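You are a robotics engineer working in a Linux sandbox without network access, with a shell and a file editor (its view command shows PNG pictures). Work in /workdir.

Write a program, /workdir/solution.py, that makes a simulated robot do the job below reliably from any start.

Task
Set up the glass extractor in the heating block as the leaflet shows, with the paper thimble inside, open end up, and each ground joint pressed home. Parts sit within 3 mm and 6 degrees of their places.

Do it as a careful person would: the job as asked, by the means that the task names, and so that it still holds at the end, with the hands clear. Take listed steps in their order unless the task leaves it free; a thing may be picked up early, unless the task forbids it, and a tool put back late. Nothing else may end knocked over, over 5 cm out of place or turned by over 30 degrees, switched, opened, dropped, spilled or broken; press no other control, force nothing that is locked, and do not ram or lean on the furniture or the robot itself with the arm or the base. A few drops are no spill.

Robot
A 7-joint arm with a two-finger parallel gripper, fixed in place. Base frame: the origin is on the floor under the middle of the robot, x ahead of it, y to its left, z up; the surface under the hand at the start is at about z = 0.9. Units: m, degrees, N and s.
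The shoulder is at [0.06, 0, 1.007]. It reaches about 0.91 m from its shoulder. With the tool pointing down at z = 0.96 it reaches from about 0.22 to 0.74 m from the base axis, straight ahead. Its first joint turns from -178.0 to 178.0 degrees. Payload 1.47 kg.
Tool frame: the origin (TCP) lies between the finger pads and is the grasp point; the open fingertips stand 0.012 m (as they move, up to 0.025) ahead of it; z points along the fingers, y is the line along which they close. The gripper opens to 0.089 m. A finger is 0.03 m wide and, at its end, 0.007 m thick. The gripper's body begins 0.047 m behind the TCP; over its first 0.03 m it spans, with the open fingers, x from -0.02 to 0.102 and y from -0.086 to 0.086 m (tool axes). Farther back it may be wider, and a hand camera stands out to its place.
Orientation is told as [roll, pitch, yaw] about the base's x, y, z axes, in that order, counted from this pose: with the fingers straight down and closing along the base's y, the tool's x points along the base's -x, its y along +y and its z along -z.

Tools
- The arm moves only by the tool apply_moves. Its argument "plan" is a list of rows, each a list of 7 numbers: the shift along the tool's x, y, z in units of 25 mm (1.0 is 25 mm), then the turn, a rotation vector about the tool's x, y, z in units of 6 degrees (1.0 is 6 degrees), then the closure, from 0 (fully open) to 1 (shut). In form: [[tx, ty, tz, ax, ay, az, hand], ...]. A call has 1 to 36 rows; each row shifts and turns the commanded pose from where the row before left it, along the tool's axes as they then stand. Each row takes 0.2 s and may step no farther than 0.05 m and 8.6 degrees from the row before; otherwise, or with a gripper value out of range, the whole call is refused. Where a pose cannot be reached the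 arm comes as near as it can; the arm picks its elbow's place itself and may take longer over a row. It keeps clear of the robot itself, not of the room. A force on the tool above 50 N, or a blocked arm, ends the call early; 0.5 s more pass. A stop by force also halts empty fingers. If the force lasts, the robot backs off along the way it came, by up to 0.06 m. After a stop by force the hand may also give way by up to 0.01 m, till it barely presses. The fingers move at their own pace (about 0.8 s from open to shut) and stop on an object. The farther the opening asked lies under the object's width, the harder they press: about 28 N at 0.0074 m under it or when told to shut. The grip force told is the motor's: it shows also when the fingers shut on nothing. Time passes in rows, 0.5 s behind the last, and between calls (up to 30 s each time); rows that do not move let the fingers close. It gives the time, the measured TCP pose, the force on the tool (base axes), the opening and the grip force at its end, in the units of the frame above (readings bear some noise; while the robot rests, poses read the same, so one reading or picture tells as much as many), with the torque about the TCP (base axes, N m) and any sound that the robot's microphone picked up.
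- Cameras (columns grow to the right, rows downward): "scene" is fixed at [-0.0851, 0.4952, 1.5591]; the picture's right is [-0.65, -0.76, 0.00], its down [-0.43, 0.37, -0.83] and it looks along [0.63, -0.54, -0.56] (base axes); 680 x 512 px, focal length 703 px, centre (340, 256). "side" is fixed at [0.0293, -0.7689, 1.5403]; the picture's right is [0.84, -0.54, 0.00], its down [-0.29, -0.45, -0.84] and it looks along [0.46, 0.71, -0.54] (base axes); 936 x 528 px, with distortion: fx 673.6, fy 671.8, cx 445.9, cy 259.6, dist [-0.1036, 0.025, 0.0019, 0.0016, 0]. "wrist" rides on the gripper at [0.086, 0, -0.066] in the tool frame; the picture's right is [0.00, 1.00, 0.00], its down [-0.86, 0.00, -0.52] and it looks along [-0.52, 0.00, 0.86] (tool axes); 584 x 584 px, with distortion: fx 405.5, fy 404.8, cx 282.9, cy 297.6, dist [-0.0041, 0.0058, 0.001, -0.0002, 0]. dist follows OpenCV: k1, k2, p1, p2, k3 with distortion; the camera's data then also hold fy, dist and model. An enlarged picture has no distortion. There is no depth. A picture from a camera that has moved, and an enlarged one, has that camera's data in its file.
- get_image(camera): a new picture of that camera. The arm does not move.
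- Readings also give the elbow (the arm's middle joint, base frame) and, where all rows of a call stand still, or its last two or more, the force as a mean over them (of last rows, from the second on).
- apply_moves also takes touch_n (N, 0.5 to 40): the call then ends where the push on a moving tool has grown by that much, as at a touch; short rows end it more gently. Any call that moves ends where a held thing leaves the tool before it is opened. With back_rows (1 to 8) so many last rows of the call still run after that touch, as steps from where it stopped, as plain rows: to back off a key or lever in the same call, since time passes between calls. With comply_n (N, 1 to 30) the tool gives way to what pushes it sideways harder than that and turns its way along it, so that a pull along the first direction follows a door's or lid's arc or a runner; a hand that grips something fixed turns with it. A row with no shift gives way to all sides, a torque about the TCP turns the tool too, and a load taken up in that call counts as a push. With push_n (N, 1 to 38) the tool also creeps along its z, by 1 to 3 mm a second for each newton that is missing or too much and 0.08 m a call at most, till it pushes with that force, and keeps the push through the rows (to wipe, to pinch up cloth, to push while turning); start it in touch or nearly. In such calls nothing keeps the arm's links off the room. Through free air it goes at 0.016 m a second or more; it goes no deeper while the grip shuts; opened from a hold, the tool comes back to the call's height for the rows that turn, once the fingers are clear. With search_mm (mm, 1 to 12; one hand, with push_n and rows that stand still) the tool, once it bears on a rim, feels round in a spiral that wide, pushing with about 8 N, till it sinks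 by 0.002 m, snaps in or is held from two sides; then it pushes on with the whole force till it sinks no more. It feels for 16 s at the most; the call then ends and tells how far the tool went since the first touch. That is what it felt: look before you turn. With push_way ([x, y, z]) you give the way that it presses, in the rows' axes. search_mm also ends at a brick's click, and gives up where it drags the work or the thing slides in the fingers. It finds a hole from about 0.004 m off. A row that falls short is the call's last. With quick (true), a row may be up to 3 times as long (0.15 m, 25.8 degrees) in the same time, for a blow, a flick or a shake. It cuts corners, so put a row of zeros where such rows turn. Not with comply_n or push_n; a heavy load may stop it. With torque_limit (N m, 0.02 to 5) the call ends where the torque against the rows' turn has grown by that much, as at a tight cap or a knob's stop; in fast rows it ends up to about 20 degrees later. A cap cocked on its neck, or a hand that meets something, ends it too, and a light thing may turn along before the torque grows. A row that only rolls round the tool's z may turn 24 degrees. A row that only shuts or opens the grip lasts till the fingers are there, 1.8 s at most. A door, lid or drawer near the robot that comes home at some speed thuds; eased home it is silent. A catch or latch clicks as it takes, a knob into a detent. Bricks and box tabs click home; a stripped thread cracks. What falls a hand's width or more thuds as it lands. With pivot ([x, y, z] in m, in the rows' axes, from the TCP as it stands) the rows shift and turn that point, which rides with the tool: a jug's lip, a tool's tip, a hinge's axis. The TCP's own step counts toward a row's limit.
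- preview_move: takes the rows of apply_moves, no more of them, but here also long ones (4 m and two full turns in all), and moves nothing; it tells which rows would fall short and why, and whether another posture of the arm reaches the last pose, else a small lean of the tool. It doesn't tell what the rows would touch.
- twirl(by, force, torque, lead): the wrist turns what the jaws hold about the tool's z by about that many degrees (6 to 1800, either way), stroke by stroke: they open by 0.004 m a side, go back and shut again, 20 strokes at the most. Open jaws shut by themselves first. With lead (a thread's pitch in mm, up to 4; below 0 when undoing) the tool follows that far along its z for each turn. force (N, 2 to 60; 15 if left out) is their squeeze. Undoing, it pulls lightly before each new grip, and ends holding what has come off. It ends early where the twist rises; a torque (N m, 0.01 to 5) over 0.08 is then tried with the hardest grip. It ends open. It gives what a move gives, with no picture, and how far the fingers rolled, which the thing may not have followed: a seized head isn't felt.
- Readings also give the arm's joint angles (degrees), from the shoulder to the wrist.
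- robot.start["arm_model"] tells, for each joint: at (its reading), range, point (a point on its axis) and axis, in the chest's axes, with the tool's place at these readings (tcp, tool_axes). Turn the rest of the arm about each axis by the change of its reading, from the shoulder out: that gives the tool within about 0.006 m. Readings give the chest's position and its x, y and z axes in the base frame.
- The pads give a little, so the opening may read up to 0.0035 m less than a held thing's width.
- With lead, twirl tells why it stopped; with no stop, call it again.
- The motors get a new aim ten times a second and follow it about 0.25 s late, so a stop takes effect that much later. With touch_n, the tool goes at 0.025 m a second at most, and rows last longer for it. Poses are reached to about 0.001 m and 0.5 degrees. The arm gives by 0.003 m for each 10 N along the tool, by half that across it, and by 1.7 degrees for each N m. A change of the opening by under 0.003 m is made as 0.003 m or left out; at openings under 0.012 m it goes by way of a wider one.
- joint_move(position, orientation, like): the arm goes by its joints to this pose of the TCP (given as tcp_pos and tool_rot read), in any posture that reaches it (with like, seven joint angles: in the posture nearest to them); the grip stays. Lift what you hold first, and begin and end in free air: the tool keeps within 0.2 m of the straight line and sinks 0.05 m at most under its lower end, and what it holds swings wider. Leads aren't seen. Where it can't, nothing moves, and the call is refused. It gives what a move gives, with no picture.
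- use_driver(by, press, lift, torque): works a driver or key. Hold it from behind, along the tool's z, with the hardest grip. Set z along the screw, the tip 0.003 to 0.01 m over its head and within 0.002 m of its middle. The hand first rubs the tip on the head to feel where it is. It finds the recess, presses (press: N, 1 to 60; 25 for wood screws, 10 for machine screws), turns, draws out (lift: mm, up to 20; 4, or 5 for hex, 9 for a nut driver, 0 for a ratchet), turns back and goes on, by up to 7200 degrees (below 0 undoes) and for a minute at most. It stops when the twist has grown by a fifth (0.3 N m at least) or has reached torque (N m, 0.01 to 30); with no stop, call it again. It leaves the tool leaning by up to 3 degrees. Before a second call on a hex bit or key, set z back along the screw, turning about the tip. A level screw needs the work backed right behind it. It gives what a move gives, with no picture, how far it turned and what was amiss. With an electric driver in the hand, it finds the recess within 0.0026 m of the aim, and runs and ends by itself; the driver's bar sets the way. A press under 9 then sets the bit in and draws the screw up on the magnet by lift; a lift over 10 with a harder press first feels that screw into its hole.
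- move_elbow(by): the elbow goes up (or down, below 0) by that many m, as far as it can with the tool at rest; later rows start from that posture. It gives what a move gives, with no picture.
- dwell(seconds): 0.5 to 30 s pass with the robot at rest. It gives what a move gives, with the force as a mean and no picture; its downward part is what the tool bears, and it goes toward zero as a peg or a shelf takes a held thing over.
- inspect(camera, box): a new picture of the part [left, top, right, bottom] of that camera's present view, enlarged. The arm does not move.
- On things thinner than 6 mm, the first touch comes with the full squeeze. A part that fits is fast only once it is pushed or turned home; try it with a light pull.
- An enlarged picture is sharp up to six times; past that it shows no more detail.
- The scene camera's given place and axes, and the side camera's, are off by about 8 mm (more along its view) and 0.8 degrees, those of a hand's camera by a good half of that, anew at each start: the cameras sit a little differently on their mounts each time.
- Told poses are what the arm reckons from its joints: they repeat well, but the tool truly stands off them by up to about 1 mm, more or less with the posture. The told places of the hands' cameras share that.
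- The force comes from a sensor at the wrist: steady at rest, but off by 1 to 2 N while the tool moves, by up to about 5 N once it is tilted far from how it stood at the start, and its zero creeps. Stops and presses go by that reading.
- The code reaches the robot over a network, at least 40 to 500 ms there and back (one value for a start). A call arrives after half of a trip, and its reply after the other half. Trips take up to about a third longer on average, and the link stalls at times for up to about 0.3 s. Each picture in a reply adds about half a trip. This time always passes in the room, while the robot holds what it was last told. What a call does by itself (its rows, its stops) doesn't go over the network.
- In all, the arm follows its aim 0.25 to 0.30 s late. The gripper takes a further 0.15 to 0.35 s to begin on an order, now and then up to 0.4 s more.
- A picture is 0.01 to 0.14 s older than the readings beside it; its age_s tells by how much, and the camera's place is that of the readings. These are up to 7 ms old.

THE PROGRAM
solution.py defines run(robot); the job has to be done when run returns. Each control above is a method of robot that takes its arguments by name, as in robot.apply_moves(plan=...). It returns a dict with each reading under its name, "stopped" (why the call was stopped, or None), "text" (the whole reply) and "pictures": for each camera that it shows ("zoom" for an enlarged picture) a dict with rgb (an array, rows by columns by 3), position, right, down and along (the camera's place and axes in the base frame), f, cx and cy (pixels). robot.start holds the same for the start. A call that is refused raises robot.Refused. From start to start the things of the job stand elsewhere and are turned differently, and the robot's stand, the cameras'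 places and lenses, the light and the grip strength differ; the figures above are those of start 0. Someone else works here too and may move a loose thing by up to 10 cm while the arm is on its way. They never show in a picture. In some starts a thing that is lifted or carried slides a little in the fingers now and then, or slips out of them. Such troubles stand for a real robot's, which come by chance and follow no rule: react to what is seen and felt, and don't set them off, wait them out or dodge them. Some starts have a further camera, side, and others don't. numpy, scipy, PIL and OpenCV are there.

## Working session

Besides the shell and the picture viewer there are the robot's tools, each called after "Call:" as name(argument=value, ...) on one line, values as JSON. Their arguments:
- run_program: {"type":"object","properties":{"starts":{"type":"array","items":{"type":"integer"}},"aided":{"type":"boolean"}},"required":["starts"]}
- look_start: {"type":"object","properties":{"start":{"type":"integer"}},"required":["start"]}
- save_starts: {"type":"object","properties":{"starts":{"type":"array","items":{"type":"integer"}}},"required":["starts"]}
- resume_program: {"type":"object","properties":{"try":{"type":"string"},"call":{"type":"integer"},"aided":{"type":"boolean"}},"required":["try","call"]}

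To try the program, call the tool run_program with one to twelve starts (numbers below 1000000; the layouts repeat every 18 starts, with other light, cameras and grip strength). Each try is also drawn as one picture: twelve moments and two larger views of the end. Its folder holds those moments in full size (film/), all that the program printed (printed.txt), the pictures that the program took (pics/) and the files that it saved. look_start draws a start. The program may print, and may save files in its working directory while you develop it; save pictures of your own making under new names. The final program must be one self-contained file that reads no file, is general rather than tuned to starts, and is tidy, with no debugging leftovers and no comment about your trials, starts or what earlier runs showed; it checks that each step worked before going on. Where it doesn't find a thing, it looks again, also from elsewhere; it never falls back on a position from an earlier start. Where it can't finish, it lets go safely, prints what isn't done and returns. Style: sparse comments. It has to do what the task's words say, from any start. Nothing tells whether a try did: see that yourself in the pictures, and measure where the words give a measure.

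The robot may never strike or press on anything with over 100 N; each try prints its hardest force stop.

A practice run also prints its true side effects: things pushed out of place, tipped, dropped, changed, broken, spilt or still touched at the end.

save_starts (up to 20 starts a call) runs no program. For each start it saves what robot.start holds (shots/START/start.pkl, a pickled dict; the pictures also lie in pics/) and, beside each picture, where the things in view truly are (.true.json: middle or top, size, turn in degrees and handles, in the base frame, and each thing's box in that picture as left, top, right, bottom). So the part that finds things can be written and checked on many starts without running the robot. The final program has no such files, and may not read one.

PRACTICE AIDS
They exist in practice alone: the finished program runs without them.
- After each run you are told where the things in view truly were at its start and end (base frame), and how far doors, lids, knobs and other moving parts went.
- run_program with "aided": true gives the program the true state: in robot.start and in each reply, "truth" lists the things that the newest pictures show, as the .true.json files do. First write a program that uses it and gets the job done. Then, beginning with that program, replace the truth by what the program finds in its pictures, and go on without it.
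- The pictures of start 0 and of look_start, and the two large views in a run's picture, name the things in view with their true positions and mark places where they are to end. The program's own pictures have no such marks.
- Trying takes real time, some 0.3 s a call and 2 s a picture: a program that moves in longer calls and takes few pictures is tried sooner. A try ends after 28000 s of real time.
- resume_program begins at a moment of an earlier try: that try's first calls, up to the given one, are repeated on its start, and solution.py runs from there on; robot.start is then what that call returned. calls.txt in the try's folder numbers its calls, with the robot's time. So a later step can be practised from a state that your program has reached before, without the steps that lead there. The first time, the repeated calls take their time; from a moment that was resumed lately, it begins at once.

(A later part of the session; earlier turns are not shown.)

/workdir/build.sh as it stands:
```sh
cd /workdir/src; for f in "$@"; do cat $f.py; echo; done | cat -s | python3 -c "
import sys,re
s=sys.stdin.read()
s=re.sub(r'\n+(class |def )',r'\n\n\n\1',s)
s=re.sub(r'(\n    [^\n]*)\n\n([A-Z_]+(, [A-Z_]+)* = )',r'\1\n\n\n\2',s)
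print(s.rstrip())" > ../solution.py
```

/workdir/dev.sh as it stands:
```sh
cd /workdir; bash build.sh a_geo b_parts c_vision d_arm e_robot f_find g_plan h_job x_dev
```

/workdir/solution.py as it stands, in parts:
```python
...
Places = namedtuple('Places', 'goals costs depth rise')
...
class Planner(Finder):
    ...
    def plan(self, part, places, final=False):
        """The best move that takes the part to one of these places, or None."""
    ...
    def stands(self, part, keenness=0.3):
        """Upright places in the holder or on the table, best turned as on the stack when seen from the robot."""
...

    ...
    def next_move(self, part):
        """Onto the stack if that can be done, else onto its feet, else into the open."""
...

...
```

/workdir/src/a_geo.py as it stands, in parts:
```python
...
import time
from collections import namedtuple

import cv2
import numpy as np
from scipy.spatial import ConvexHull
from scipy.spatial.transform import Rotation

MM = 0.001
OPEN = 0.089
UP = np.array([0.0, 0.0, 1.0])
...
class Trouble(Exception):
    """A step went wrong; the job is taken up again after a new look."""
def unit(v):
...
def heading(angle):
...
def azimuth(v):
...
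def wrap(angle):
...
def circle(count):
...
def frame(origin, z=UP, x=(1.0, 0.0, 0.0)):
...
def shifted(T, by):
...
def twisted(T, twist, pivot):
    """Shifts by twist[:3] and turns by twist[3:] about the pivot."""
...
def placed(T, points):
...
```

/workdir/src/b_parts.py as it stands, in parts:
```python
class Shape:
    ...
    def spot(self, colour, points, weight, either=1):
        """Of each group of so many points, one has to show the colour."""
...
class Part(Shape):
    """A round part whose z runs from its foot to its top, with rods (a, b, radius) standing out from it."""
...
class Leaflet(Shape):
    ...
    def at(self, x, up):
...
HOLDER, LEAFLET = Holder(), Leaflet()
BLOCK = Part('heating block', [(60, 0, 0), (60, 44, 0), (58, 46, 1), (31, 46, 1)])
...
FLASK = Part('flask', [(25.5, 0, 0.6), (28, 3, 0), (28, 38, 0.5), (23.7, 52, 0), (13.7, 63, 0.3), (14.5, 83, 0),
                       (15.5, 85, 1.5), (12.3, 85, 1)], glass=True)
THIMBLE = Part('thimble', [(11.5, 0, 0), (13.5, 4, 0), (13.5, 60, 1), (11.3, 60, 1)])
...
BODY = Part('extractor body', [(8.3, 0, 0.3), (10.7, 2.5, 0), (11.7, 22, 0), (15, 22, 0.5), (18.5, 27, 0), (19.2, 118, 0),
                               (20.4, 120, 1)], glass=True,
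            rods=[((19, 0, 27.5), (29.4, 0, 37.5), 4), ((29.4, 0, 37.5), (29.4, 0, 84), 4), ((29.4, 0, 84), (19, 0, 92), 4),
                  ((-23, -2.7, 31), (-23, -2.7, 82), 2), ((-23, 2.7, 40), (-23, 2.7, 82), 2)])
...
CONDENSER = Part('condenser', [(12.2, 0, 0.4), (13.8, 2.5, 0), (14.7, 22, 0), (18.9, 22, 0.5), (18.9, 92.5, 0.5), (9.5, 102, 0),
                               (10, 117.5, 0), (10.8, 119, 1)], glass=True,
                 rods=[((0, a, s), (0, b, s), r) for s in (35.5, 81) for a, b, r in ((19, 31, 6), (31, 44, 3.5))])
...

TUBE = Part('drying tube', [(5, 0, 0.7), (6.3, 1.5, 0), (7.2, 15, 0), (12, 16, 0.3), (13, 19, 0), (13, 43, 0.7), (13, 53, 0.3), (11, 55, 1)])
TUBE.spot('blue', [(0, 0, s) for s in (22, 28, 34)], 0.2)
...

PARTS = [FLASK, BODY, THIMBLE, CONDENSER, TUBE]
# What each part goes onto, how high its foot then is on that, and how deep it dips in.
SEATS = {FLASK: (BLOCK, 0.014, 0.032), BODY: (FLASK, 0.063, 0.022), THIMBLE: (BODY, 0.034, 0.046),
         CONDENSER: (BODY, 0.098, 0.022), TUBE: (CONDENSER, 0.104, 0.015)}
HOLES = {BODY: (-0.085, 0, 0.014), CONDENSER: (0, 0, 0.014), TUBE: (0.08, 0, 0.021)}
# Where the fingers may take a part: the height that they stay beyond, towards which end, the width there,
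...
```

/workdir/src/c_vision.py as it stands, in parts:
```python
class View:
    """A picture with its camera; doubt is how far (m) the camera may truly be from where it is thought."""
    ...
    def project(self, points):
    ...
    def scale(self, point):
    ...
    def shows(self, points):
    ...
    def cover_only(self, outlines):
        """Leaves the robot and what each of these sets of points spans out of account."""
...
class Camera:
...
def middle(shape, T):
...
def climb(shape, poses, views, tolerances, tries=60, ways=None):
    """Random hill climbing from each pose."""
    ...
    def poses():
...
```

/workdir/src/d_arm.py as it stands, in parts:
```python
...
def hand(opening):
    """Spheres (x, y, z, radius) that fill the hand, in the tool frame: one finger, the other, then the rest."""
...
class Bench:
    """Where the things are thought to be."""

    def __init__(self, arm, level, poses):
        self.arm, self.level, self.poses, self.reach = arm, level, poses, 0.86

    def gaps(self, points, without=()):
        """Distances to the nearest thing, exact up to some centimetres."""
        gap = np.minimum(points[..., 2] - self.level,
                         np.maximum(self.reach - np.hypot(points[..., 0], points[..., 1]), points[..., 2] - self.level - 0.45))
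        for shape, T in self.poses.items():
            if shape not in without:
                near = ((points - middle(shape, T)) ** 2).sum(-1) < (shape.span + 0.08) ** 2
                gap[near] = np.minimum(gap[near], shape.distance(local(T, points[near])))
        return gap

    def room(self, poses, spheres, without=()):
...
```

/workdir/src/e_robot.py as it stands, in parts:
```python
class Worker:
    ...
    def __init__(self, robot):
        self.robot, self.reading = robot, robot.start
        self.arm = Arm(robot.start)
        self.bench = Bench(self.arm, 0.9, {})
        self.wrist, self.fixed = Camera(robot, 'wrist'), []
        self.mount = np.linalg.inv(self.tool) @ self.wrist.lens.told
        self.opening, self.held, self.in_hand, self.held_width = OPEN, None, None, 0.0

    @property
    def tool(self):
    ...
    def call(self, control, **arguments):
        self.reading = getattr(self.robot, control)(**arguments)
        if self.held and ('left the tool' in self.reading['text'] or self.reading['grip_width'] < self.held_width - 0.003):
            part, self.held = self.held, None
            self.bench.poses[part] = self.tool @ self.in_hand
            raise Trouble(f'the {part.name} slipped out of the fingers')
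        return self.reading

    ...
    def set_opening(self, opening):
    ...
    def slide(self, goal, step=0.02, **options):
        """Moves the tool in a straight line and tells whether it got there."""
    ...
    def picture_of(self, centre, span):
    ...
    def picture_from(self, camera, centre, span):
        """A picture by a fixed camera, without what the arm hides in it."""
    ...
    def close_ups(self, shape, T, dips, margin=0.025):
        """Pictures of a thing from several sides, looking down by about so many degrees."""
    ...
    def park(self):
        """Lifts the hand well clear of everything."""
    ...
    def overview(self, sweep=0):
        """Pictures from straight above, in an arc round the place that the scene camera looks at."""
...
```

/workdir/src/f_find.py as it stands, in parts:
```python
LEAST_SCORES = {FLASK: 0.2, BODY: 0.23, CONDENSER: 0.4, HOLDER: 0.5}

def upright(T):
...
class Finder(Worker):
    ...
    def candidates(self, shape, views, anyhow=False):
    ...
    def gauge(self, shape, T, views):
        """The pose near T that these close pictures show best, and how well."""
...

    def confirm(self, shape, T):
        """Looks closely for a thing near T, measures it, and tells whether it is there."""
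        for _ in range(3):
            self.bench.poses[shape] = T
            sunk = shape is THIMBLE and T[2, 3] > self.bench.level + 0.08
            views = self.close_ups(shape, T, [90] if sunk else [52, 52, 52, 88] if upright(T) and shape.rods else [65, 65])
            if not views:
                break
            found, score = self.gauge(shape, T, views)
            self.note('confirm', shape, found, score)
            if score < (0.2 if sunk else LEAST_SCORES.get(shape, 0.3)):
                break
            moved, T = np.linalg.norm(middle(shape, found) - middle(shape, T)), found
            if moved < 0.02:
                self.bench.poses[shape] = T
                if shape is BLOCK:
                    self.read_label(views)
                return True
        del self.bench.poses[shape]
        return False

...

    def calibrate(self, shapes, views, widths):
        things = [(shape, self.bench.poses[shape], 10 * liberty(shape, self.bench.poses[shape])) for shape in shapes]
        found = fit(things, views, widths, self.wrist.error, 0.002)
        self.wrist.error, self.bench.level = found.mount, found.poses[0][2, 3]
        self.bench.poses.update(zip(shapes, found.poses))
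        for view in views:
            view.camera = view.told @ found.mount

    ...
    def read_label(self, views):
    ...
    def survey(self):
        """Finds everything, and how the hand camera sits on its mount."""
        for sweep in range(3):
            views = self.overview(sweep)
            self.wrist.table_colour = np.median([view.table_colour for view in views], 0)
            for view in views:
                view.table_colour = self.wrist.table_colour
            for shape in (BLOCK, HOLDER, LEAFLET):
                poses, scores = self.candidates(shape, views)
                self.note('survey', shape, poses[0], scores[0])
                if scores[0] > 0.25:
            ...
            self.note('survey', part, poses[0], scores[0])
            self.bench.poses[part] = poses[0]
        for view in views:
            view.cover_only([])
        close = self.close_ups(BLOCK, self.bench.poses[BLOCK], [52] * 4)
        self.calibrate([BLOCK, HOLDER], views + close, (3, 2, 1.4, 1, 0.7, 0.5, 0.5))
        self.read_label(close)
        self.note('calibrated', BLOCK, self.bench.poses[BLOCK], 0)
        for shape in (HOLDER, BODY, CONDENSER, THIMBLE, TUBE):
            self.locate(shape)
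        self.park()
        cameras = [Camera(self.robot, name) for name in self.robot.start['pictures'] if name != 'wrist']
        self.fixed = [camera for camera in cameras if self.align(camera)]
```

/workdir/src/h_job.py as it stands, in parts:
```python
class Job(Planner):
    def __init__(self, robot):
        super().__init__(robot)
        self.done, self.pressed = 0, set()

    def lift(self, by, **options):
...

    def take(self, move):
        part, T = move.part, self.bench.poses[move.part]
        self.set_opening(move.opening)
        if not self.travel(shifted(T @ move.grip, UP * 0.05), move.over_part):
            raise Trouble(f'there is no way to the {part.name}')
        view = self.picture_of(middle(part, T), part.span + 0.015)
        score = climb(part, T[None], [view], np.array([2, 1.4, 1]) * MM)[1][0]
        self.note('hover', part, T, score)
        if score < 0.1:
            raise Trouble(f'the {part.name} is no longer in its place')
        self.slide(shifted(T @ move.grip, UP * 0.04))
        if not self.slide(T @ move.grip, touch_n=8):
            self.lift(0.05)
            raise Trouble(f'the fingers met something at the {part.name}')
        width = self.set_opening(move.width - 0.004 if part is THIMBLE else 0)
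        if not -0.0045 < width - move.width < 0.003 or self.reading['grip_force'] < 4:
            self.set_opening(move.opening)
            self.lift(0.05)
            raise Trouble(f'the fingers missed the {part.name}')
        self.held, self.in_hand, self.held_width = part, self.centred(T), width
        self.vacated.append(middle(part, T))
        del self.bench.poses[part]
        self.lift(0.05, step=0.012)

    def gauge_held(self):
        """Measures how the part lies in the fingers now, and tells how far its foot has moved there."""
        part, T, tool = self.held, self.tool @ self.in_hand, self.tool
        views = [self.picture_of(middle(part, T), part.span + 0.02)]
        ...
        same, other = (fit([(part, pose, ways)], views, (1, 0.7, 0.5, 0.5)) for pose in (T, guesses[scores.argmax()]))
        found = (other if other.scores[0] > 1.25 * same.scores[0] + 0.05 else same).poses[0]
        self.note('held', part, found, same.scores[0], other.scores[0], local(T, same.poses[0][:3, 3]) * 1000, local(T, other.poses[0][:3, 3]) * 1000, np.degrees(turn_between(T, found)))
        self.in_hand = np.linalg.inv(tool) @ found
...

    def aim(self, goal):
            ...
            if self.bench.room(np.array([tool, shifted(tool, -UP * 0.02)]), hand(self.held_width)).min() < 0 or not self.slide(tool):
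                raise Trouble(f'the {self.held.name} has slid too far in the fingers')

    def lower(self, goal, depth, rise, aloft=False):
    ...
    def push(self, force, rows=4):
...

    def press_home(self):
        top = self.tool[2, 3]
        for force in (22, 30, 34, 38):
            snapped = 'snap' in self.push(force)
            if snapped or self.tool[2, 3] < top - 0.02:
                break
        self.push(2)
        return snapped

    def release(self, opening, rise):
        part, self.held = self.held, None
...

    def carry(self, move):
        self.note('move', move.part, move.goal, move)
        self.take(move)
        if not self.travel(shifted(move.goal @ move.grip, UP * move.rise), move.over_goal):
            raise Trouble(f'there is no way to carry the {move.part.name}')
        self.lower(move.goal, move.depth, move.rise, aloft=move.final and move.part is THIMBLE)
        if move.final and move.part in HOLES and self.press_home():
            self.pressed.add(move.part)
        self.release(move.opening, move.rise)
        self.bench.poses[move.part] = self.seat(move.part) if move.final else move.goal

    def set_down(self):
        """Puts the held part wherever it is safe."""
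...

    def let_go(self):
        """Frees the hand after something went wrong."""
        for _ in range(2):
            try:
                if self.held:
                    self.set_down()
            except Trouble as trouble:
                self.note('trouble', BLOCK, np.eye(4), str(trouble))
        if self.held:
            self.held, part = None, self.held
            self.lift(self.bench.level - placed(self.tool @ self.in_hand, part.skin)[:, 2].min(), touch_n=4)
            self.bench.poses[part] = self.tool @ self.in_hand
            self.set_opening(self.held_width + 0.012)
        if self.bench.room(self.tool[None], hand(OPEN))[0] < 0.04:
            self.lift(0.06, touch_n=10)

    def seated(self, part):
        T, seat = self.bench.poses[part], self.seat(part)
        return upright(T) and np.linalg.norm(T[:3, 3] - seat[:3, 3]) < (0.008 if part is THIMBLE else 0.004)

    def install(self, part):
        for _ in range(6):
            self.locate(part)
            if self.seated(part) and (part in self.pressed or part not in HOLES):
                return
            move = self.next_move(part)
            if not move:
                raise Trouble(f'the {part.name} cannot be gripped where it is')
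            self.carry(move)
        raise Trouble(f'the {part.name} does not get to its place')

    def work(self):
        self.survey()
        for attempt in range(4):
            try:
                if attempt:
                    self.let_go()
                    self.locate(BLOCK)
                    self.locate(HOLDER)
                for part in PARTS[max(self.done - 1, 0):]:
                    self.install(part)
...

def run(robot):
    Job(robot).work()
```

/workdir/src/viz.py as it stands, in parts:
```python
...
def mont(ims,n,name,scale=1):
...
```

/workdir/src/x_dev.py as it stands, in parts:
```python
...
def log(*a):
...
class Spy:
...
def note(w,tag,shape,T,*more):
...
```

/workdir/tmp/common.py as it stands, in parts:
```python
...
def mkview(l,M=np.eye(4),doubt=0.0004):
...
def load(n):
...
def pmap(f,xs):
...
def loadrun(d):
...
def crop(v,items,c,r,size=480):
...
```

```bash
cd /workdir && python3 - <<'E'
import re
s=open('src/b_parts.py').read()
a=s.index("TUBE = Part("); b=s.index("PARTS = [")
s=s[:a]+'''TUBE = Part('drying tube', [(4.8, 0, 0.4), (6, 1.5, 0), (7.2, 15, 0), (10.8, 15.3, 0), (13, 18, 0.3), (13, 42, 0.5), (13, 44.5, 0.8),
                            (13, 53.2, 1), (11, 55, 1.3)])
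TUBE.spot('blue', heading(circle(8)) * 13 + UP * 33, 0.25, either=8)
TUBE.spot('white', [(0, 0, 55)], 0.1)

'''+s[b:]
open('src/b_parts.py','w').write(s)
s=open('src/h_job.py').read()
s=s.replace("other.scores[0] > 1.25 * same.scores[0] + 0.05","other.scores[0] > same.scores[0] + 0.1")
open('src/h_job.py','w').write(s)
E
cat > tmp/t33.py <<'E'
exec(open('tmp/common.py').read())
def one(run):
    w,L,N=loadrun(run); out=[]; nf=0; prev=None
    for i,x in enumerate(N):
        if x[1]!='drying tube': continue
        s,T,n,M=at(w,N,i); t=L[n-1][3].get('drying tube')
        if x[0]=='confirm':
            err=np.linalg.norm(middle(s,T)-t['centre'])
            if err>0.02:
                nf+=1
                if nf>5: continue
            T2,sc=w.gauge(s,T,[mkview(l,M) for l in L[n-2:n]])
            out.append('%s%.2f'%('c(%.1f)'%(1000*np.linalg.norm(middle(s,T2)-t['centre'])) if err<0.02 else 'F',sc))
        if x[0]=='hover': out.append('h%.2f'%climb(s,T[None],[mkview(L[n-1],M)],np.array([2,1.4,1])*MM)[1][0])
        if x[0]=='held' and t['tilt']<=1:
            k=len(w.robot.start['pictures']); vs=[mkview(l,M) for l in L[n-k:n]]
            w.reading=L[n-1][1]; w.held=s; w.in_hand=np.linalg.inv(w.tool)@frame(np.array(t['centre'])-UP*0.0275+UP*(w.bench.level-0.9))
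            w.picture_of=lambda *a:vs[0]; w.fixed=list(range(1,k)); w.picture_from=lambda c,*a:vs[c]
            w.note=lambda tag,p,f,a,b,c,d,e: out.append('HELD %.2f %.2f %s %s'%(a,b,c.round(1),d.round(1)))
            w.gauge_held()
    return run+' '+' '.join(out)
for r in pmap(one,['021_start0','021_start1','021_start4','021_start5','021_start3']): print(r)
E
python3 tmp/t33.py
```

```text
021_start0 c(0.5)0.46 c(0.4)0.37 h0.27 HELD 0.26 0.29 [-0.1  0.  -0.3] [-13.6   4.2  -4.9] c(1.4)0.32 h0.29 HELD 0.30 0.30 [-0.1  0.   0.1] [-0.2  0.  -1.1] c(0.8)0.40 F-0.07 F-0.01 F0.01 F-0.03 F0.03 c(2.7)0.36 c(3.2)0.29
021_start1 c(1.2)0.49 c(1.2)0.46 h0.30 HELD 0.51 0.50 [-0.1 -0.1  0.1] [-0.7 -0.5  0.1] c(1.6)0.44
021_start4 c(0.2)0.42 c(0.4)0.41 h0.22 HELD 0.54 0.54 [ 0.  -0.   0.9] [ 0.1 -1.2  1.4] c(1.1)0.43
021_start5 c(1.0)0.39 c(0.8)0.34 F0.24 F0.03 F-0.01 F0.01 F0.06 c(0.9)0.33 c(0.9)0.39 c(0.8)0.32 h0.40 HELD 0.58 0.62 [-0.3 -0.2  0. ] [-4.  -2.3 -2.2] c(1.6)0.27 c(1.6)0.34 h0.29 HELD 0.14 0.28 [-0.3  0.  -0. ] [-11.4   1.3   5.6] c(0.9)0.37 c(1.1)0.32 h0.43 HELD 0.43 0.67 [-0.3 -0.3  0. ] [-4.  -3.  -2.2] HELD 0.45 0.64 [-0.1 -0.1 -0.2] [-2.  -1.6 -2.4] HELD 0.45 0.62 [-0.1 -0.1  0.2] [-1.7 -1.3 -2.2] c(0.5)0.34
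021_start3 c(0.9)0.42 c(1.0)0.54 h0.32 HELD 0.59 0.61 [-0.4  0.2 -0.6] [-1.7  0.8 -0.1] c(1.6)0.45 c(3.3)0.26 F-0.07 F0.00 F-0.13 c(3.4)0.27 c(5.2)0.00 F0.00 F-0.15 c(3.3)0.27 c(3.5)0.44
```

```bash
cd /workdir && cat > tmp/t34.py <<'E'
exec(open('tmp/common.py').read())
ims=[]
for run,i in (('021_start0',71),('021_start5',113)):
    w,L,N=loadrun(run); s,T,n,M=at(w,N,i); t=L[n-1][3].get('drying tube'); print(t)
    T=frame(np.array(t['centre'])-UP*0.0275+UP*(w.bench.level-0.9))
    for l in L[n-3:n]: ims.append(crop(mkview(l,M),[(s,T)],middle(s,T),0.045,400))
mont(ims,6,'tmp/a.png',0.8)
E
python3 tmp/t34.py
```

```text
{'name': 'drying tube', 'centre': [0.532, -0.065, 1.239], 'size': [0.026, 0.026, 0.055], 'yaw': -72.0, 'tilt': 0, 'foot_top_z': [1.211, 1.266]}
{'name': 'drying tube', 'centre': [0.411, -0.041, 1.241], 'size': [0.026, 0.026, 0.055], 'yaw': -71.0, 'tilt': 0, 'foot_top_z': [1.214, 1.269]}
```

View /workdir/tmp/a.png

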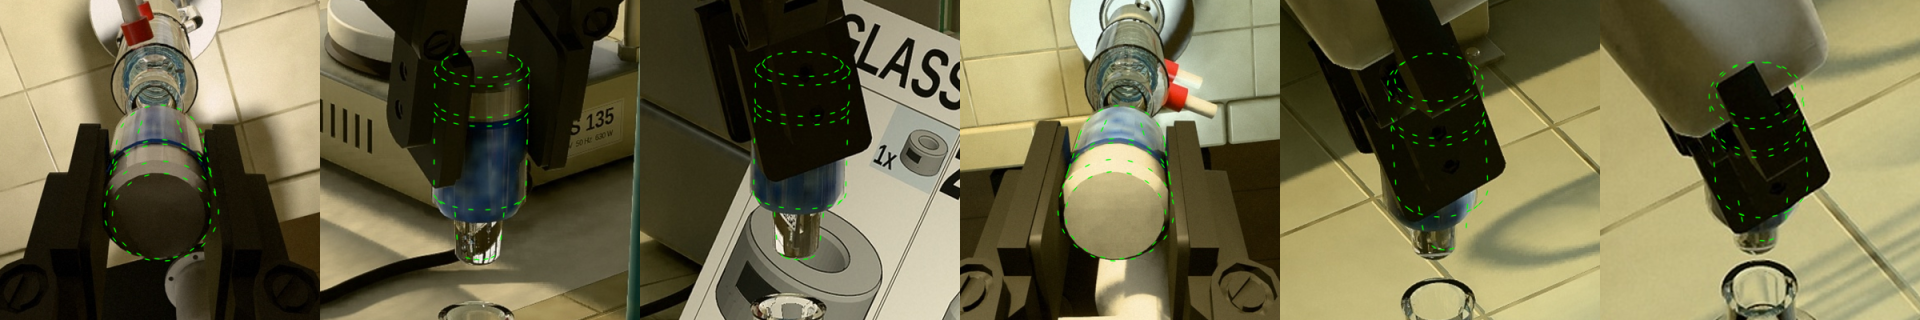

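```bash
cd /workdir && cat > tmp/t35.py <<'E'
exec(open('tmp/common.py').read())
def one(run):
    w,L,N=loadrun(run); out=[]; seen=set()
    for i,x in enumerate(N):
        if x[0]!='held': continue
        s,T,n,M=at(w,N,i); base=SEATS[s][0]
        if base not in w.bench.poses or np.linalg.norm((T-w.bench.poses[base])[:2,3])>0.01 or s in seen: continue
        seen.add(s); B=w.bench.poses[base]
        k=len(w.robot.start['pictures']); vs=[mkview(l,M) for l in L[n-k:n]]
        for v in vs: v.cover_only([placed(T,s.skin)])
        f=lambda B: climb(base,B[None],vs,np.array([2,1.4,1])*MM)[1][0]
        out.append('%s %.2f/%.2f'%(s.name[-5:],f(B),max(f(shifted(B,0.025*heading(a))) for a in circle(5))))
    return run+' '+' '.join(out)
for r in pmap(one,['021_start0','021_start1','021_start4','021_start5','021_start3']): print(r)
E
python3 tmp/t35.py
cat > tmp/t36.py <<'E'
exec(open('tmp/common.py').read())
ims=[]
for n in range(18):
    st=pickle.load(open(f'shots/{n}/start.pkl','rb')); _,L,tr=load(n); t=tr[LEAFLET]
    T=frame(np.array(t['centre'])*[1,1,0]+UP*0.9,UP,heading(np.radians(t['yaw'])))
    x,u=np.meshgrid(np.linspace(-210,210,420),np.linspace(300,0,250))
    P=placed(T,((LEAFLET.FOOT+u[...,None]*LEAFLET.SLOPE+x[...,None]*np.array([1,0,0]))*MM).reshape(-1,3)).reshape(250,420,3)
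    best=None
    for k,p in st['pictures'].items():
        v=View(p); sh=v.shows(P.reshape(-1,3)).mean()**3*v.scale(P[125,210])*abs(unit(v.camera[:3,3]-P[125,210])@(T[:3,:3]@LEAFLET.FACE))
        if best is None or sh>best[0]: best=(sh,v)
    v=best[1]; ims.append(cv2.remap(v.rgb,v.project(P).astype(np.float32),None,cv2.INTER_CUBIC))
cv2.imwrite('tmp/a.png',np.vstack([np.hstack(ims[i:i+6]) for i in (0,6,12)])[...,::-1])
E
python3 tmp/t36.py
```

```text
021_start0 flask 0.62/-0.02  body 0.44/0.01 imble 0.48/0.11 enser 0.44/0.20  tube 0.50/0.29
021_start1 flask 0.66/0.03  body 0.42/-0.07 imble 0.60/0.17 enser 0.57/0.21  tube 0.44/0.01
021_start4 flask 0.54/0.00  body 0.41/-0.03 imble 0.63/0.22 enser 0.58/0.24  tube 0.69/0.35
021_start5 flask 0.50/0.02  body 0.41/0.07 imble 0.59/0.17 enser 0.49/0.21  tube 0.45/0.24
021_start3 flask 0.64/0.01  body 0.41/-0.01 imble 0.67/0.22 enser 0.45/0.15  tube 0.41/-0.07
```

View /workdir/tmp/a.png

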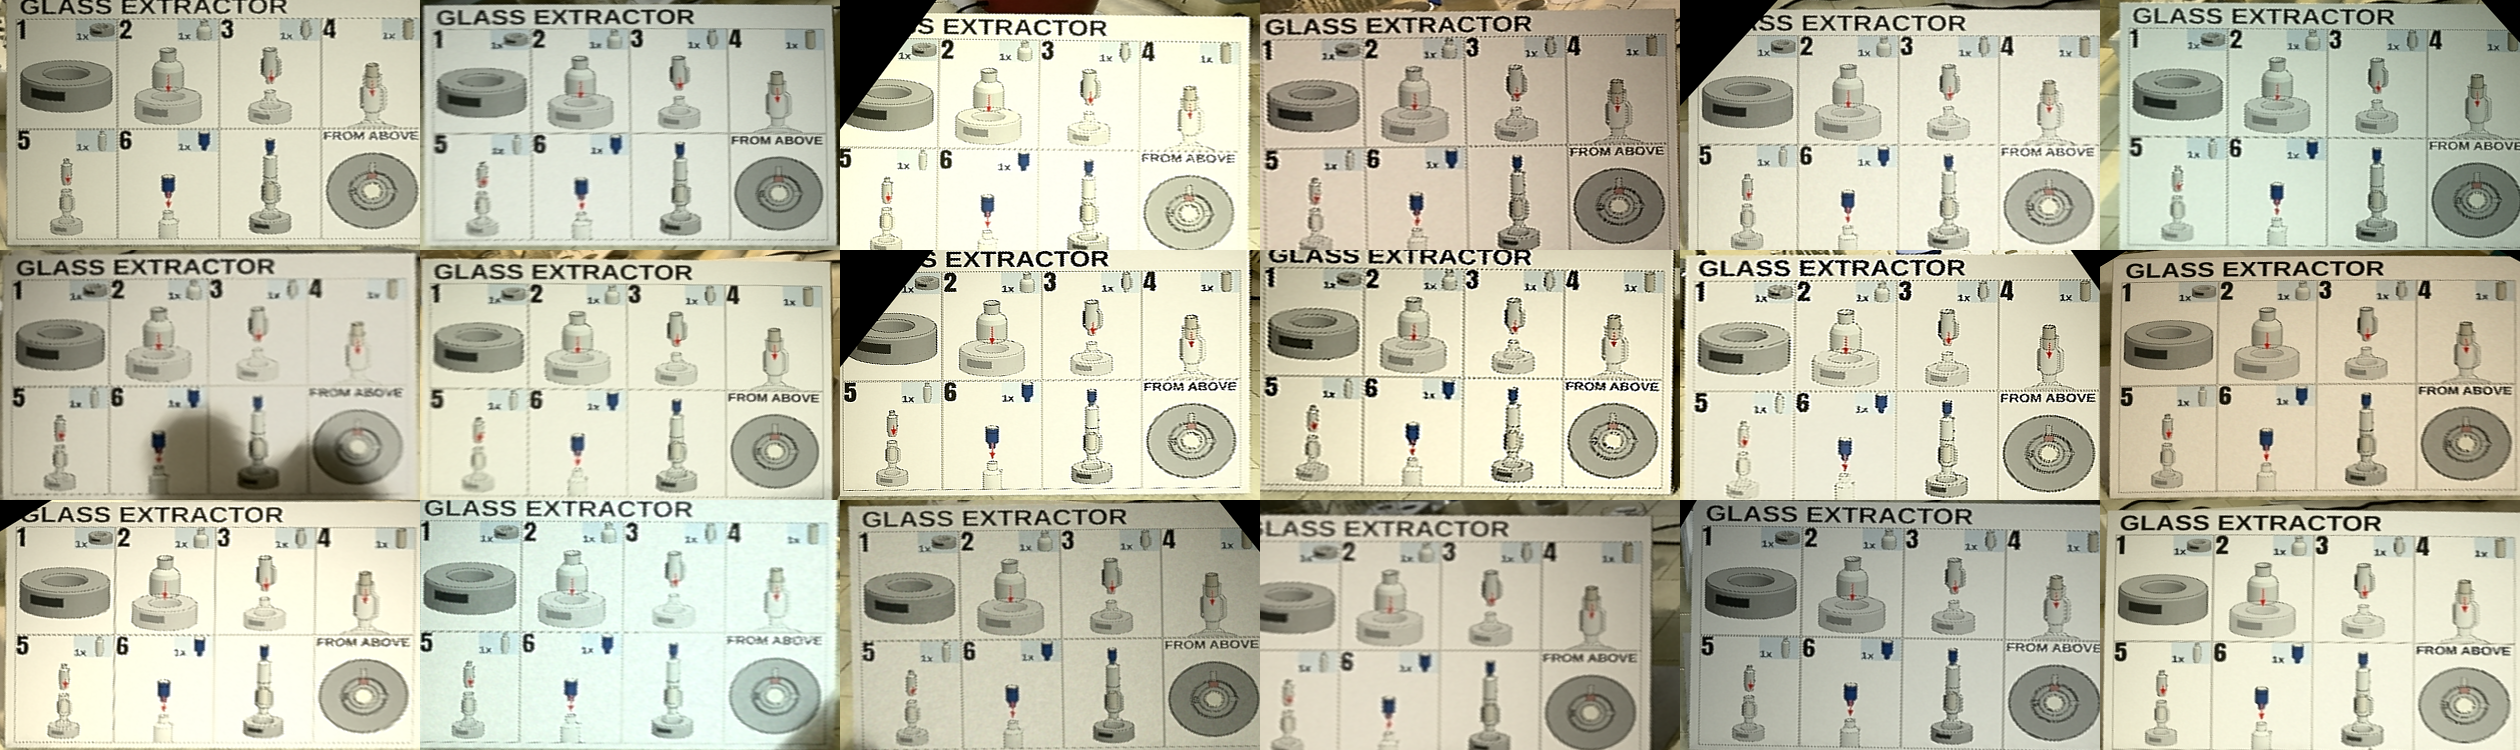

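```bash
cd /workdir && python3 - <<'E'
def sub(f,a,b):
    s=open('src/'+f).read(); assert s.count(a)==1,(f,a,s.count(a)); open('src/'+f,'w').write(s.replace(a,b))
sub('d_arm.py','''    """Where the things are thought to be."""

    def __init__(self, arm, level, poses):
        self.arm, self.level, self.poses, self.reach = arm, level, poses, 0.86
''','''    """Where the things are thought to be, and (as ghosts) where a lost one may be as well."""
    REACH = 0.86

    def __init__(self, arm, level, poses):
        self.arm, self.level, self.poses, self.ghosts = arm, level, poses, []
''')
sub('d_arm.py','self.reach -','self.REACH -')
sub('d_arm.py','for shape, T in self.poses.items():','for shape, T in [*self.poses.items(), *self.ghosts]:')
sub('e_robot.py','''self.opening, self.held, self.in_hand, self.held_width = OPEN, None, None, 0.0
''','''self.opening, self.held, self.in_hand, self.held_width = OPEN, None, None, 0.0
        self.snaps, self.ends = 0, []
''')
sub('e_robot.py','''        if self.held and ('left the tool' in self.reading['text'] or self.reading['grip_width'] < self.held_width - 0.003):
            part, self.held = self.held, None
            self.bench.poses[part] = self.tool @ self.in_hand
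''','''        heard = self.reading['text'].partition('heard:')[2].partition('\\n')[0]
        self.snaps = max(self.snaps + heard.count('snap') - heard.count('pop'), 0)
        if self.held and ('left the tool' in self.reading['text'] or self.reading['grip_width'] < self.held_width - 0.003):
            part, self.held = self.held, None
            self.bench.ghosts += [(part, T) for T in self.ends if np.linalg.norm((T - self.tool @ self.in_hand)[:2, 3]) < 0.06]
''')
sub('f_find.py','LEAST_SCORES = {FLASK: 0.2, BODY: 0.23, CONDENSER: 0.4, HOLDER: 0.5}','LEAST_SCORES = {BLOCK: 0.3, HOLDER: 0.5, FLASK: 0.22, BODY: 0.25, THIMBLE: 0.28, CONDENSER: 0.4, TUBE: 0.29}')
s=open('src/f_find.py').read()
a=s.index("    def confirm("); b=s.index("    def calibrate(")
s=s[:a]+'''    def confirm(self, shape, T, expected=False):
        """Looks closely for a thing near T, measures it, and tells whether it is there."""
        for _ in range(3):
            self.bench.poses[shape] = T
            if shape is THIMBLE and T[2, 3] > self.bench.level + 0.08:
                dips = [90]
            else:
                dips = [52, 52, 52, 88] if upright(T) and shape.rods else [52, 52] if shape is TUBE else [65, 65]
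            views = self.close_ups(shape, T, dips)
            if not views:
                break
            found, score = self.gauge(shape, T, views)
            self.note('confirm', shape, found, score)
            moved, T = np.linalg.norm(middle(shape, found) - middle(shape, T)), found
            if score < LEAST_SCORES[shape] * (0.7 if expected and moved < 0.005 else 1):
                break
            if moved < 0.02:
                self.bench.poses[shape] = T
                self.bench.ghosts = [ghost for ghost in self.bench.ghosts if ghost[0] is not shape]
                if shape is BLOCK:
                    self.read_label(views)
                return True
        del self.bench.poses[shape]
        return False

    def locate(self, shape):
        """Measures a thing where it was last seen, or else searches the bench for it."""
        self.set_opening(OPEN)
        if shape in self.bench.poses:
            self.bench.ghosts.insert(0, (shape, self.bench.poses[shape]))
        if any(self.confirm(shape, T, expected=True) for other, T in self.bench.ghosts if other is shape):
            return
        for sweep in range(3):
            views = self.overview(sweep)
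            for anyhow in (False, True):
                for T, score in zip(*self.candidates(shape, views, anyhow)):
                    self.note('candidate', shape, T, score)
                    if score > 0.1 and self.confirm(shape, T):
                        return
        raise Trouble(f'the {shape.name} is nowhere to be seen')

'''+s[b:]
s=s.replace('''        """Finds everything, and how the hand camera sits on its mount."""
''','''        """Finds everything, and how the cameras sit on their mounts."""
        self.bench.poses, self.bench.ghosts = {}, []
''')
s=s.replace('''        for shape in (HOLDER, BODY, CONDENSER, THIMBLE, TUBE):
            self.locate(shape)
''','''        for shape in (HOLDER, BODY, CONDENSER, THIMBLE):
            self.locate(shape)
''')
open('src/f_find.py','w').write(s)
sub('b_parts.py','''HOLES = {''','''JOINTS = {BODY: 1, CONDENSER: 2, TUBE: 3}
HOLES = {''')

s=open('src/h_job.py').read()
s=s.replace("self.done, self.pressed = 0, set()","self.surveyed, self.done = False, 0")
s=s.replace('''    def take(self, move):
        part, T = move.part, self.bench.poses[move.part]
''','''    def seen(self, shape, views):
        return climb(shape, self.bench.poses[shape][None], views, np.array([2, 1.4, 1]) * MM)[1][0]

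    def grasp(self, move):
        part, T = move.part, self.bench.poses[move.part]
''')
s=s.replace('''        view = self.picture_of(middle(part, T), part.span + 0.015)
        score = climb(part, T[None], [view], np.array([2, 1.4, 1]) * MM)[1][0]
''','''        score = self.seen(part, [self.picture_of(middle(part, T), part.span + 0.015)])
''')
s=s.replace('''        self.vacated.append(middle(part, T))
        del self.bench.poses[part]
        self.lift(0.05, step=0.012)
''','''        self.ends = [T, move.goal]
        self.vacated.append(middle(part, T))
        del self.bench.poses[part]
''')
a=s.index("    def gauge_held("); b=s.index("        lever = ")
s=s[:a]+'''    def gauge_held(self, views):
        """Measures how the part lies in the fingers now, and tells how far its foot has moved there."""
        part, T, tool = self.held, self.tool @ self.in_hand, self.tool
'''+s[b:]
s=s.replace("other.scores[0] > same.scores[0] + 0.1","other.scores[0] > max(same.scores[0] + 0.1, 0.33)")
s=s.replace('''        for _ in range(3):
            if self.gauge_held() < 0.002:
                return
''','''        part = self.held
        for _ in range(3):
            centre = middle(part, self.tool @ self.in_hand)
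            views = [self.picture_of(centre, part.span + 0.02)]
            views += [self.picture_from(camera, centre, part.span + 0.03) for camera in self.fixed]
            if self.gauge_held(views) < 0.002:
                break
''')
s=s.replace('''                raise Trouble(f'the {self.held.name} has slid too far in the fingers')
''','''                raise Trouble(f'the {part.name} has slid too far in the fingers')
        if part is THIMBLE and goal[2, 3] > self.bench.level + 0.12:
            for view in views:
                view.cover_only([placed(goal, part.skin)])
            self.note('base', BODY, self.bench.poses[BODY], self.seen(BODY, views))
            if self.seen(BODY, views) < 0.22:
                raise Trouble(f'the {BODY.name} is no longer under the thimble')
''')
a=s.index("    def press_home("); b=s.index("    def release(")
s=s[:a]+'''    def press_home(self):
        """Presses on the held part until every joint below it has been heard to snap in."""
        top = self.tool[2, 3]
        for force in (22, 30, 34, 38):
            if self.snaps < JOINTS[self.held] and self.tool[2, 3] > top - 0.02:
                self.push(force)
        self.push(2)

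'''+s[b:]
s=s.replace('''        self.take(move)
''','''        self.grasp(move)
        self.lift(0.05, step=0.012)
''')
s=s.replace('''        if move.final and move.part in HOLES and self.press_home():
            self.pressed.add(move.part)
''','''        if move.final and move.part in JOINTS:
            self.press_home()
''')
a=s.index("    def let_go(")
s=s[:a]+'''    def let_go(self):
        """Frees the hand after something went wrong."""
        for _ in range(2):
            with suppress(Trouble):
                if self.held:
                    self.set_down()
        if self.held:
            self.held, part = None, self.held
            self.lift(self.bench.level - placed(self.tool @ self.in_hand, part.skin)[:, 2].min(), touch_n=4)
            self.bench.poses[part] = self.tool @ self.in_hand
            self.set_opening(self.held_width + 0.012)
        if self.bench.room(self.tool[None], hand(OPEN))[0] < 0.04:
            self.lift(0.06, touch_n=10)

    def seated(self, part):
        T, seat = self.bench.poses[part], self.seat(part)
        return upright(T) and np.linalg.norm(T[:3, 3] - seat[:3, 3]) < (0.008 if part is THIMBLE else 0.004)

    def skew(self, part):
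        return wrap(azimuth(self.bench.poses[part][:3, 0]) - azimuth(self.bench.poses[BLOCK][:3, 0])) * bool(part.rods)

    def flaw(self, part):
        if abs(self.skew(part)) > np.radians(4):
            return f'the {part.name} is turned by {np.degrees(self.skew(part)):.0f} degrees'
        if self.snaps < JOINTS.get(part, 0):
            return f'the joint of the {part.name} was not heard to go home'
        return None

    def settle(self, part):
        """Turns a seated part right, along with those that are fast to it, and presses it home."""
        fast = part is CONDENSER and self.snaps >= JOINTS[part]
        T, turn = self.bench.poses[part], -(self.skew(part) + self.skew(BODY)) / 2 if fast else -self.skew(part)
        goal = twisted(T, np.r_[0, 0, 0, UP * turn], T[:3, 3])
        move = self.plan(part, Places(goal[None], np.zeros(1), 0.0, 0.05))
        if move:
            self.note('move', part, goal, move)
            self.grasp(move)
            self.slide(goal @ move.grip, step=0.002)
            self.press_home()
            self.release(move.opening, move.rise)
            self.bench.poses[part] = goal
            if fast:
                self.locate(BODY)

    def install(self, part):
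        settled = 0
        for _ in range(8):
            self.locate(part)
            if not self.seated(part):
                move = self.next_move(part)
                if not move:
                    raise Trouble(f'the {part.name} cannot be gripped where it is')
                self.carry(move)
            elif self.flaw(part) and settled < 2:
                settled += 1
                self.settle(part)
            else:
                return
        raise Trouble(f'the {part.name} does not get to its place')

    def take_stock(self):
        """Looks at how much of the stack still stands."""
        self.locate(BLOCK)
        for part in PARTS[:self.done]:
            self.bench.poses[part] = self.seat(part)
        self.locate(HOLDER)
        for part in PARTS[:self.done][::-1]:
            if part is THIMBLE:
                self.locate(BODY)
            self.locate(part)
            if self.seated(part):
                break
            self.done -= 1

    def work(self):
        if self.surveyed:
            self.let_go()
            self.take_stock()
        else:
            self.survey()
            self.surveyed = True
        for part in PARTS[self.done:]:
            self.install(part)
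            self.done += 1

    def finish(self):
        """Takes the hand away and tells what is not done."""
        with suppress(Trouble, self.robot.Refused):
            self.let_go()
            self.park()
        flaws = [self.flaw(part) for part in PARTS[:self.done] if part in self.bench.poses]
        return [flaw for flaw in flaws if flaw] + [f'the {part.name} is not in its place' for part in PARTS[self.done:]]


def run(robot):
    job = Job(robot)
    for _ in range(8):
        try:
            job.work()
            break
        except (Trouble, robot.Refused) as trouble:
            print(f'Setback: {trouble}.')
            job.note('trouble', BLOCK, np.eye(4), str(trouble))
    undone = job.finish()
    print(f'Not done: {"; ".join(undone)}.' if undone else 'The extractor is set up.')
'''
open('src/h_job.py','w').write(s)
sub('a_geo.py','from collections import namedtuple\n','from collections import namedtuple\nfrom contextlib import suppress\n')
sub('a_geo.py','from scipy.spatial import ConvexHull\n','')
s=open('src/x_dev.py').read()
a=s.index('def run(robot)')
s=s[:a]+'''_run=run; _init=Job.__init__
def init(w,spy): _init(w,spy); spy.w=w
Job.__init__=init
def run(robot):
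    spy=Spy(robot)
    try: _run(spy)
    except Exception as e: log(traceback.format_exc()[-900:]); print('EXC',repr(e))
    finally: import resource; log('peak MB %d cpu %d'%(resource.getrusage(0).ru_maxrss/1024,time.process_time())); pickle.dump((robot.start,spy.pics,spy.notes),open('log.pkl','wb'))
'''
open('src/x_dev.py','w').write(s)
E
grep -n ConvexHull src/*.py; bash dev.sh; python3 -m pyflakes solution.py 2>&1 | head; grep -n "heard" runs/021_start0/log.txt | head -3 | cut -c1-250; grep -m2 -A12 "heard" runs/021_start0/calls.txt | head -5 | cut -c1-300
```

```text
python3.13: No module named pyflakes
37:   #153 push_n=30 z 1.0968 F [-4.2, 0.5, 29.5] M [-0.27, 0.45, 0.03] w 0.0391 27.70 heard: snap
57:   #247 jm like off 5 [-31.  20.  -1.  44.   0. 109.  35.] [-29.5, 18.9, -3.5, 49.3, 1.4, 105.1, 34.8] the held thing left the tool; the commanded pose is now the measured one heard: thud stopped: the held thing left the tool; the commanded pose i
80:   #382 push_n=22 z 1.2021 F [-1.3, 0.4, 20.0] M [-0.33, 0.01, -0.02] w 0.0204 27.60 heard: snap
```

```bash
cd /workdir && cat > tmp/ed.py <<'E'
def sub(f,a,b):
    s=open('/workdir/src/'+f).read(); assert s.count(a)==1,(f,a,s.count(a)); open('/workdir/src/'+f,'w').write(s.replace(a,b))
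def between(f,a,b,new):
    s=open('/workdir/src/'+f).read(); i=s.index(a); j=s.index(b,i) if b else len(s); open('/workdir/src/'+f,'w').write(s[:i]+new+s[j:])
E
python3 - <<'E'
exec(open('/workdir/tmp/ed.py').read())
sub('f_find.py','(HOLDER, BODY, CONDENSER, THIMBLE):','(HOLDER, BODY, CONDENSER, THIMBLE, TUBE):')
sub('h_job.py','''            if part is THIMBLE:
                self.locate(BODY)
            self.locate(part)
            if self.seated(part):
                break
            self.done -= 1
''','''            if part is not THIMBLE:
                self.locate(part)
                if self.seated(part):
                    break
                self.done = PARTS.index(part)
''')
between('h_job.py','    def settle(','    def install(','''    def settle(self, part):
        """Turns a seated part right and presses it home; parts that are fast to each other share the error."""
        turning = [part, BODY] if part is CONDENSER and self.snaps >= JOINTS[part] else [part]
        twist = np.r_[0, 0, 0, -UP * np.mean([self.skew(each) for each in turning])]
        goals = {each: twisted(self.bench.poses[each], twist, self.bench.poses[each][:3, 3]) for each in turning}
        move = self.plan(part, Places(goals[part][None], np.zeros(1), 0.0, 0.05))
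        if move:
            self.note('move', part, move.goal, move)
            self.grasp(move)
            self.slide(move.goal @ move.grip, step=0.002)
            self.press_home()
            self.release(move.opening, move.rise)
            self.bench.poses.update(goals)

''')
sub('h_job.py','if part in self.bench.poses]','if {BLOCK, part} <= set(self.bench.poses)]')
E
bash dev.sh
```

```text
(no output)
```

Call:
run_program(starts=[2,3,7,8,9,10], aided=true)

```text
start 2: the program ran to its end; ended at 507 s after 284 calls; force stops 0; side effects: none; picture: runs/022_start2/film.png
truly, at the start (base frame, m): heating block middle [0.469, -0.04, 0.923], turned -84.0 degrees; extraction flask middle [0.552, 0.178, 0.942], turned 158.0 degrees; paper thimble middle [0.609, 0.048, 0.93], turned 4.0 degrees; extractor body middle [0.681, -0.066, 0.918], turned 8.0 degrees; coil condenser middle [0.69, -0.261, 0.915], turned -14.0 degrees; drying tube middle [0.595, -0.239, 0.948], turned -90.0 degrees; glassware holder middle [0.595, -0.159, 0.918], turned -90.0 degrees
truly, at the end (base frame, m): heating block middle [0.469, -0.04, 0.923], turned -84.0 degrees; extraction flask middle [0.468, -0.041, 0.956], turned 129.0 degrees; paper thimble middle [0.468, -0.041, 1.041], turned -7.0 degrees; extractor body middle [0.469, -0.044, 1.037], turned -83.0 degrees; coil condenser middle [0.481, -0.039, 1.135], turned -84.0 degrees; drying tube middle [0.468, -0.041, 1.207], turned -75.0 degrees
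truly, parts that move: jet pump knob turns from 0 (shut) to 180 (open) degrees: 0 at the start, 0 to 0 on the way, 0 at the end
The extractor is set up.

start 3: the program ran to its end; ended at 523 s after 323 calls; force stops 0; side effects: none; picture: runs/022_start3/film.png
truly, at the start (base frame, m): heating block middle [0.372, -0.404, 0.923], turned -107.0 degrees; extraction flask middle [0.46, -0.251, 0.942], turned 115.0 degrees; paper thimble middle [0.563, -0.326, 0.93], turned 175.0 degrees; extractor body middle [0.114, -0.769, 0.918], turned -58.0 degrees; coil condenser middle [-0.015, -0.675, 0.915], turned -74.0 degrees; drying tube middle [0.072, -0.691, 0.948], turned -155.0 degrees
truly, at the end (base frame, m): heating block middle [0.372, -0.404, 0.923], turned -107.0 degrees; extraction flask middle [0.371, -0.405, 0.956], turned 101.0 degrees; paper thimble middle [0.372, -0.406, 1.041], turned 157.0 degrees; extractor body middle [0.37, -0.409, 1.037], turned -107.0 degrees; coil condenser middle [0.383, -0.409, 1.135], turned -107.0 degrees; drying tube middle [0.371, -0.405, 1.207], turned -125.0 degrees
truly, parts that move: jet pump knob turns from 0 (shut) to 180 (open) degrees: 0 at the start, 0 to 0 on the way, 0 at the end
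The extractor is set up.

start 7: the program ran to its end; ended at 578 s after 296 calls; force stops 0; side effects: none; picture: runs/022_start7/film.png
truly, at the start (base frame, m): heating block middle [0.503, 0.036, 0.923], turned 116.0 degrees; extraction flask middle [0.536, 0.162, 0.942], turned -3.0 degrees; paper thimble middle [0.606, 0.219, 0.93], turned 70.0 degrees; extractor body middle [0.46, -0.125, 0.918], turned 150.0 degrees; coil condenser middle [0.454, -0.206, 0.929], turned -86.0 degrees; drying tube middle [0.576, -0.292, 0.948], turned -93.0 degrees; glassware holder middle [0.58, -0.213, 0.918], turned -93.0 degrees
truly, at the end (base frame, m): heating block middle [0.503, 0.036, 0.923], turned 116.0 degrees; extraction flask middle [0.502, 0.037, 0.956], turned -18.0 degrees; paper thimble middle [0.502, 0.037, 1.041], turned 57.0 degrees; extractor body middle [0.5, 0.04, 1.037], turned 117.0 degrees; coil condenser middle [0.491, 0.031, 1.135], turned 117.0 degrees; drying tube middle [0.502, 0.037, 1.207], turned -63.0 degrees
truly, parts that move: jet pump knob turns from 0 (shut) to 180 (open) degrees: 0 at the start, 0 to 0 on the way, 0 at the end
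The extractor is set up.

start 8: the program ran to its end; ended at 628 s after 399 calls; force stops 0; side effects: none; picture: runs/022_start8/film.png
truly, at the start (base frame, m): heating block middle [0.509, 0.129, 0.923], turned 94.0 degrees; extraction flask middle [0.462, 0.275, 0.942], turned 127.0 degrees; paper thimble middle [0.54, 0.317, 0.93], turned -2.0 degrees; extractor body middle [0.447, -0.086, 0.918], turned -13.0 degrees; coil condenser middle [0.634, -0.177, 0.915], turned -172.0 degrees; drying tube middle [0.566, -0.226, 0.948], turned -85.0 degrees; glassware holder middle [0.559, -0.146, 0.918], turned -85.0 degrees
truly, at the end (base frame, m): heating block middle [0.509, 0.129, 0.923], turned 94.0 degrees; extraction flask middle [0.509, 0.129, 0.956], turned 112.0 degrees; paper thimble middle [0.509, 0.13, 1.041], turned -6.0 degrees; extractor body middle [0.509, 0.133, 1.037], turned 93.0 degrees; coil condenser middle [0.496, 0.128, 1.135], turned 97.0 degrees; drying tube middle [0.509, 0.129, 1.207], turned -40.0 degrees
truly, parts that move: jet pump knob turns from 0 (shut) to 180 (open) degrees: 0 at the start, 0 to 0 on the way, 0 at the end
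Setback: there is no way to carry the extractor body.
The extractor is set up.

start 9: the program ran to its end; ended at 567 s after 382 calls; force stops 0; side effects: none; picture: runs/022_start9/film.png
truly, at the start (base frame, m): heating block middle [0.586, 0.079, 0.923], turned -107.0 degrees; extraction flask middle [0.457, 0.034, 0.942], turned -4.0 degrees; paper thimble middle [0.61, 0.362, 0.93], turned -116.0 degrees; extractor body middle [0.707, -0.287, 0.918], turned -65.0 degrees; coil condenser middle [0.473, 0.123, 0.915], turned -89.0 degrees; drying tube middle [0.63, -0.217, 0.948], turned -89.0 degrees
truly, at the end (base frame, m): heating block middle [0.586, 0.079, 0.923], turned -107.0 degrees; extraction flask middle [0.586, 0.079, 0.956], turned 12.0 degrees; paper thimble middle [0.586, 0.078, 1.041], turned -144.0 degrees; extractor body middle [0.585, 0.075, 1.037], turned -104.0 degrees; coil condenser middle [0.598, 0.074, 1.135], turned -110.0 degrees; drying tube middle [0.586, 0.079, 1.207], turned -63.0 degrees
truly, parts that move: jet pump knob turns from 0 (shut) to 180 (open) degrees: 0 at the start, 0 to 0 on the way, 0 at the end
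The extractor is set up.

start 10: the program ran to its end; ended at 571 s after 376 calls; force stops 0; side effects: none; picture: runs/022_start10/film.png
truly, at the start (base frame, m): heating block middle [0.544, 0.027, 0.923], turned -13.0 degrees; extraction flask middle [0.575, 0.197, 0.942], turned -39.0 degrees; paper thimble middle [0.473, 0.182, 0.93], turned -30.0 degrees; extractor body middle [0.383, -0.148, 0.917], turned -13.0 degrees; coil condenser middle [0.485, -0.346, 0.918], turned 69.0 degrees; drying tube middle [0.428, -0.283, 0.948], turned -99.0 degrees
truly, at the end (base frame, m): heating block middle [0.544, 0.027, 0.923], turned -13.0 degrees; extraction flask middle [0.544, 0.026, 0.956], turned -54.0 degrees; paper thimble middle [0.543, 0.025, 1.041], turned -45.0 degrees; extractor body middle [0.547, 0.026, 1.037], turned -13.0 degrees; coil condenser middle [0.547, 0.039, 1.135], turned -13.0 degrees; drying tube middle [0.544, 0.026, 1.207], turned -55.0 degrees
Setback: the fingers met something at the extractor body.
The extractor is set up.
```

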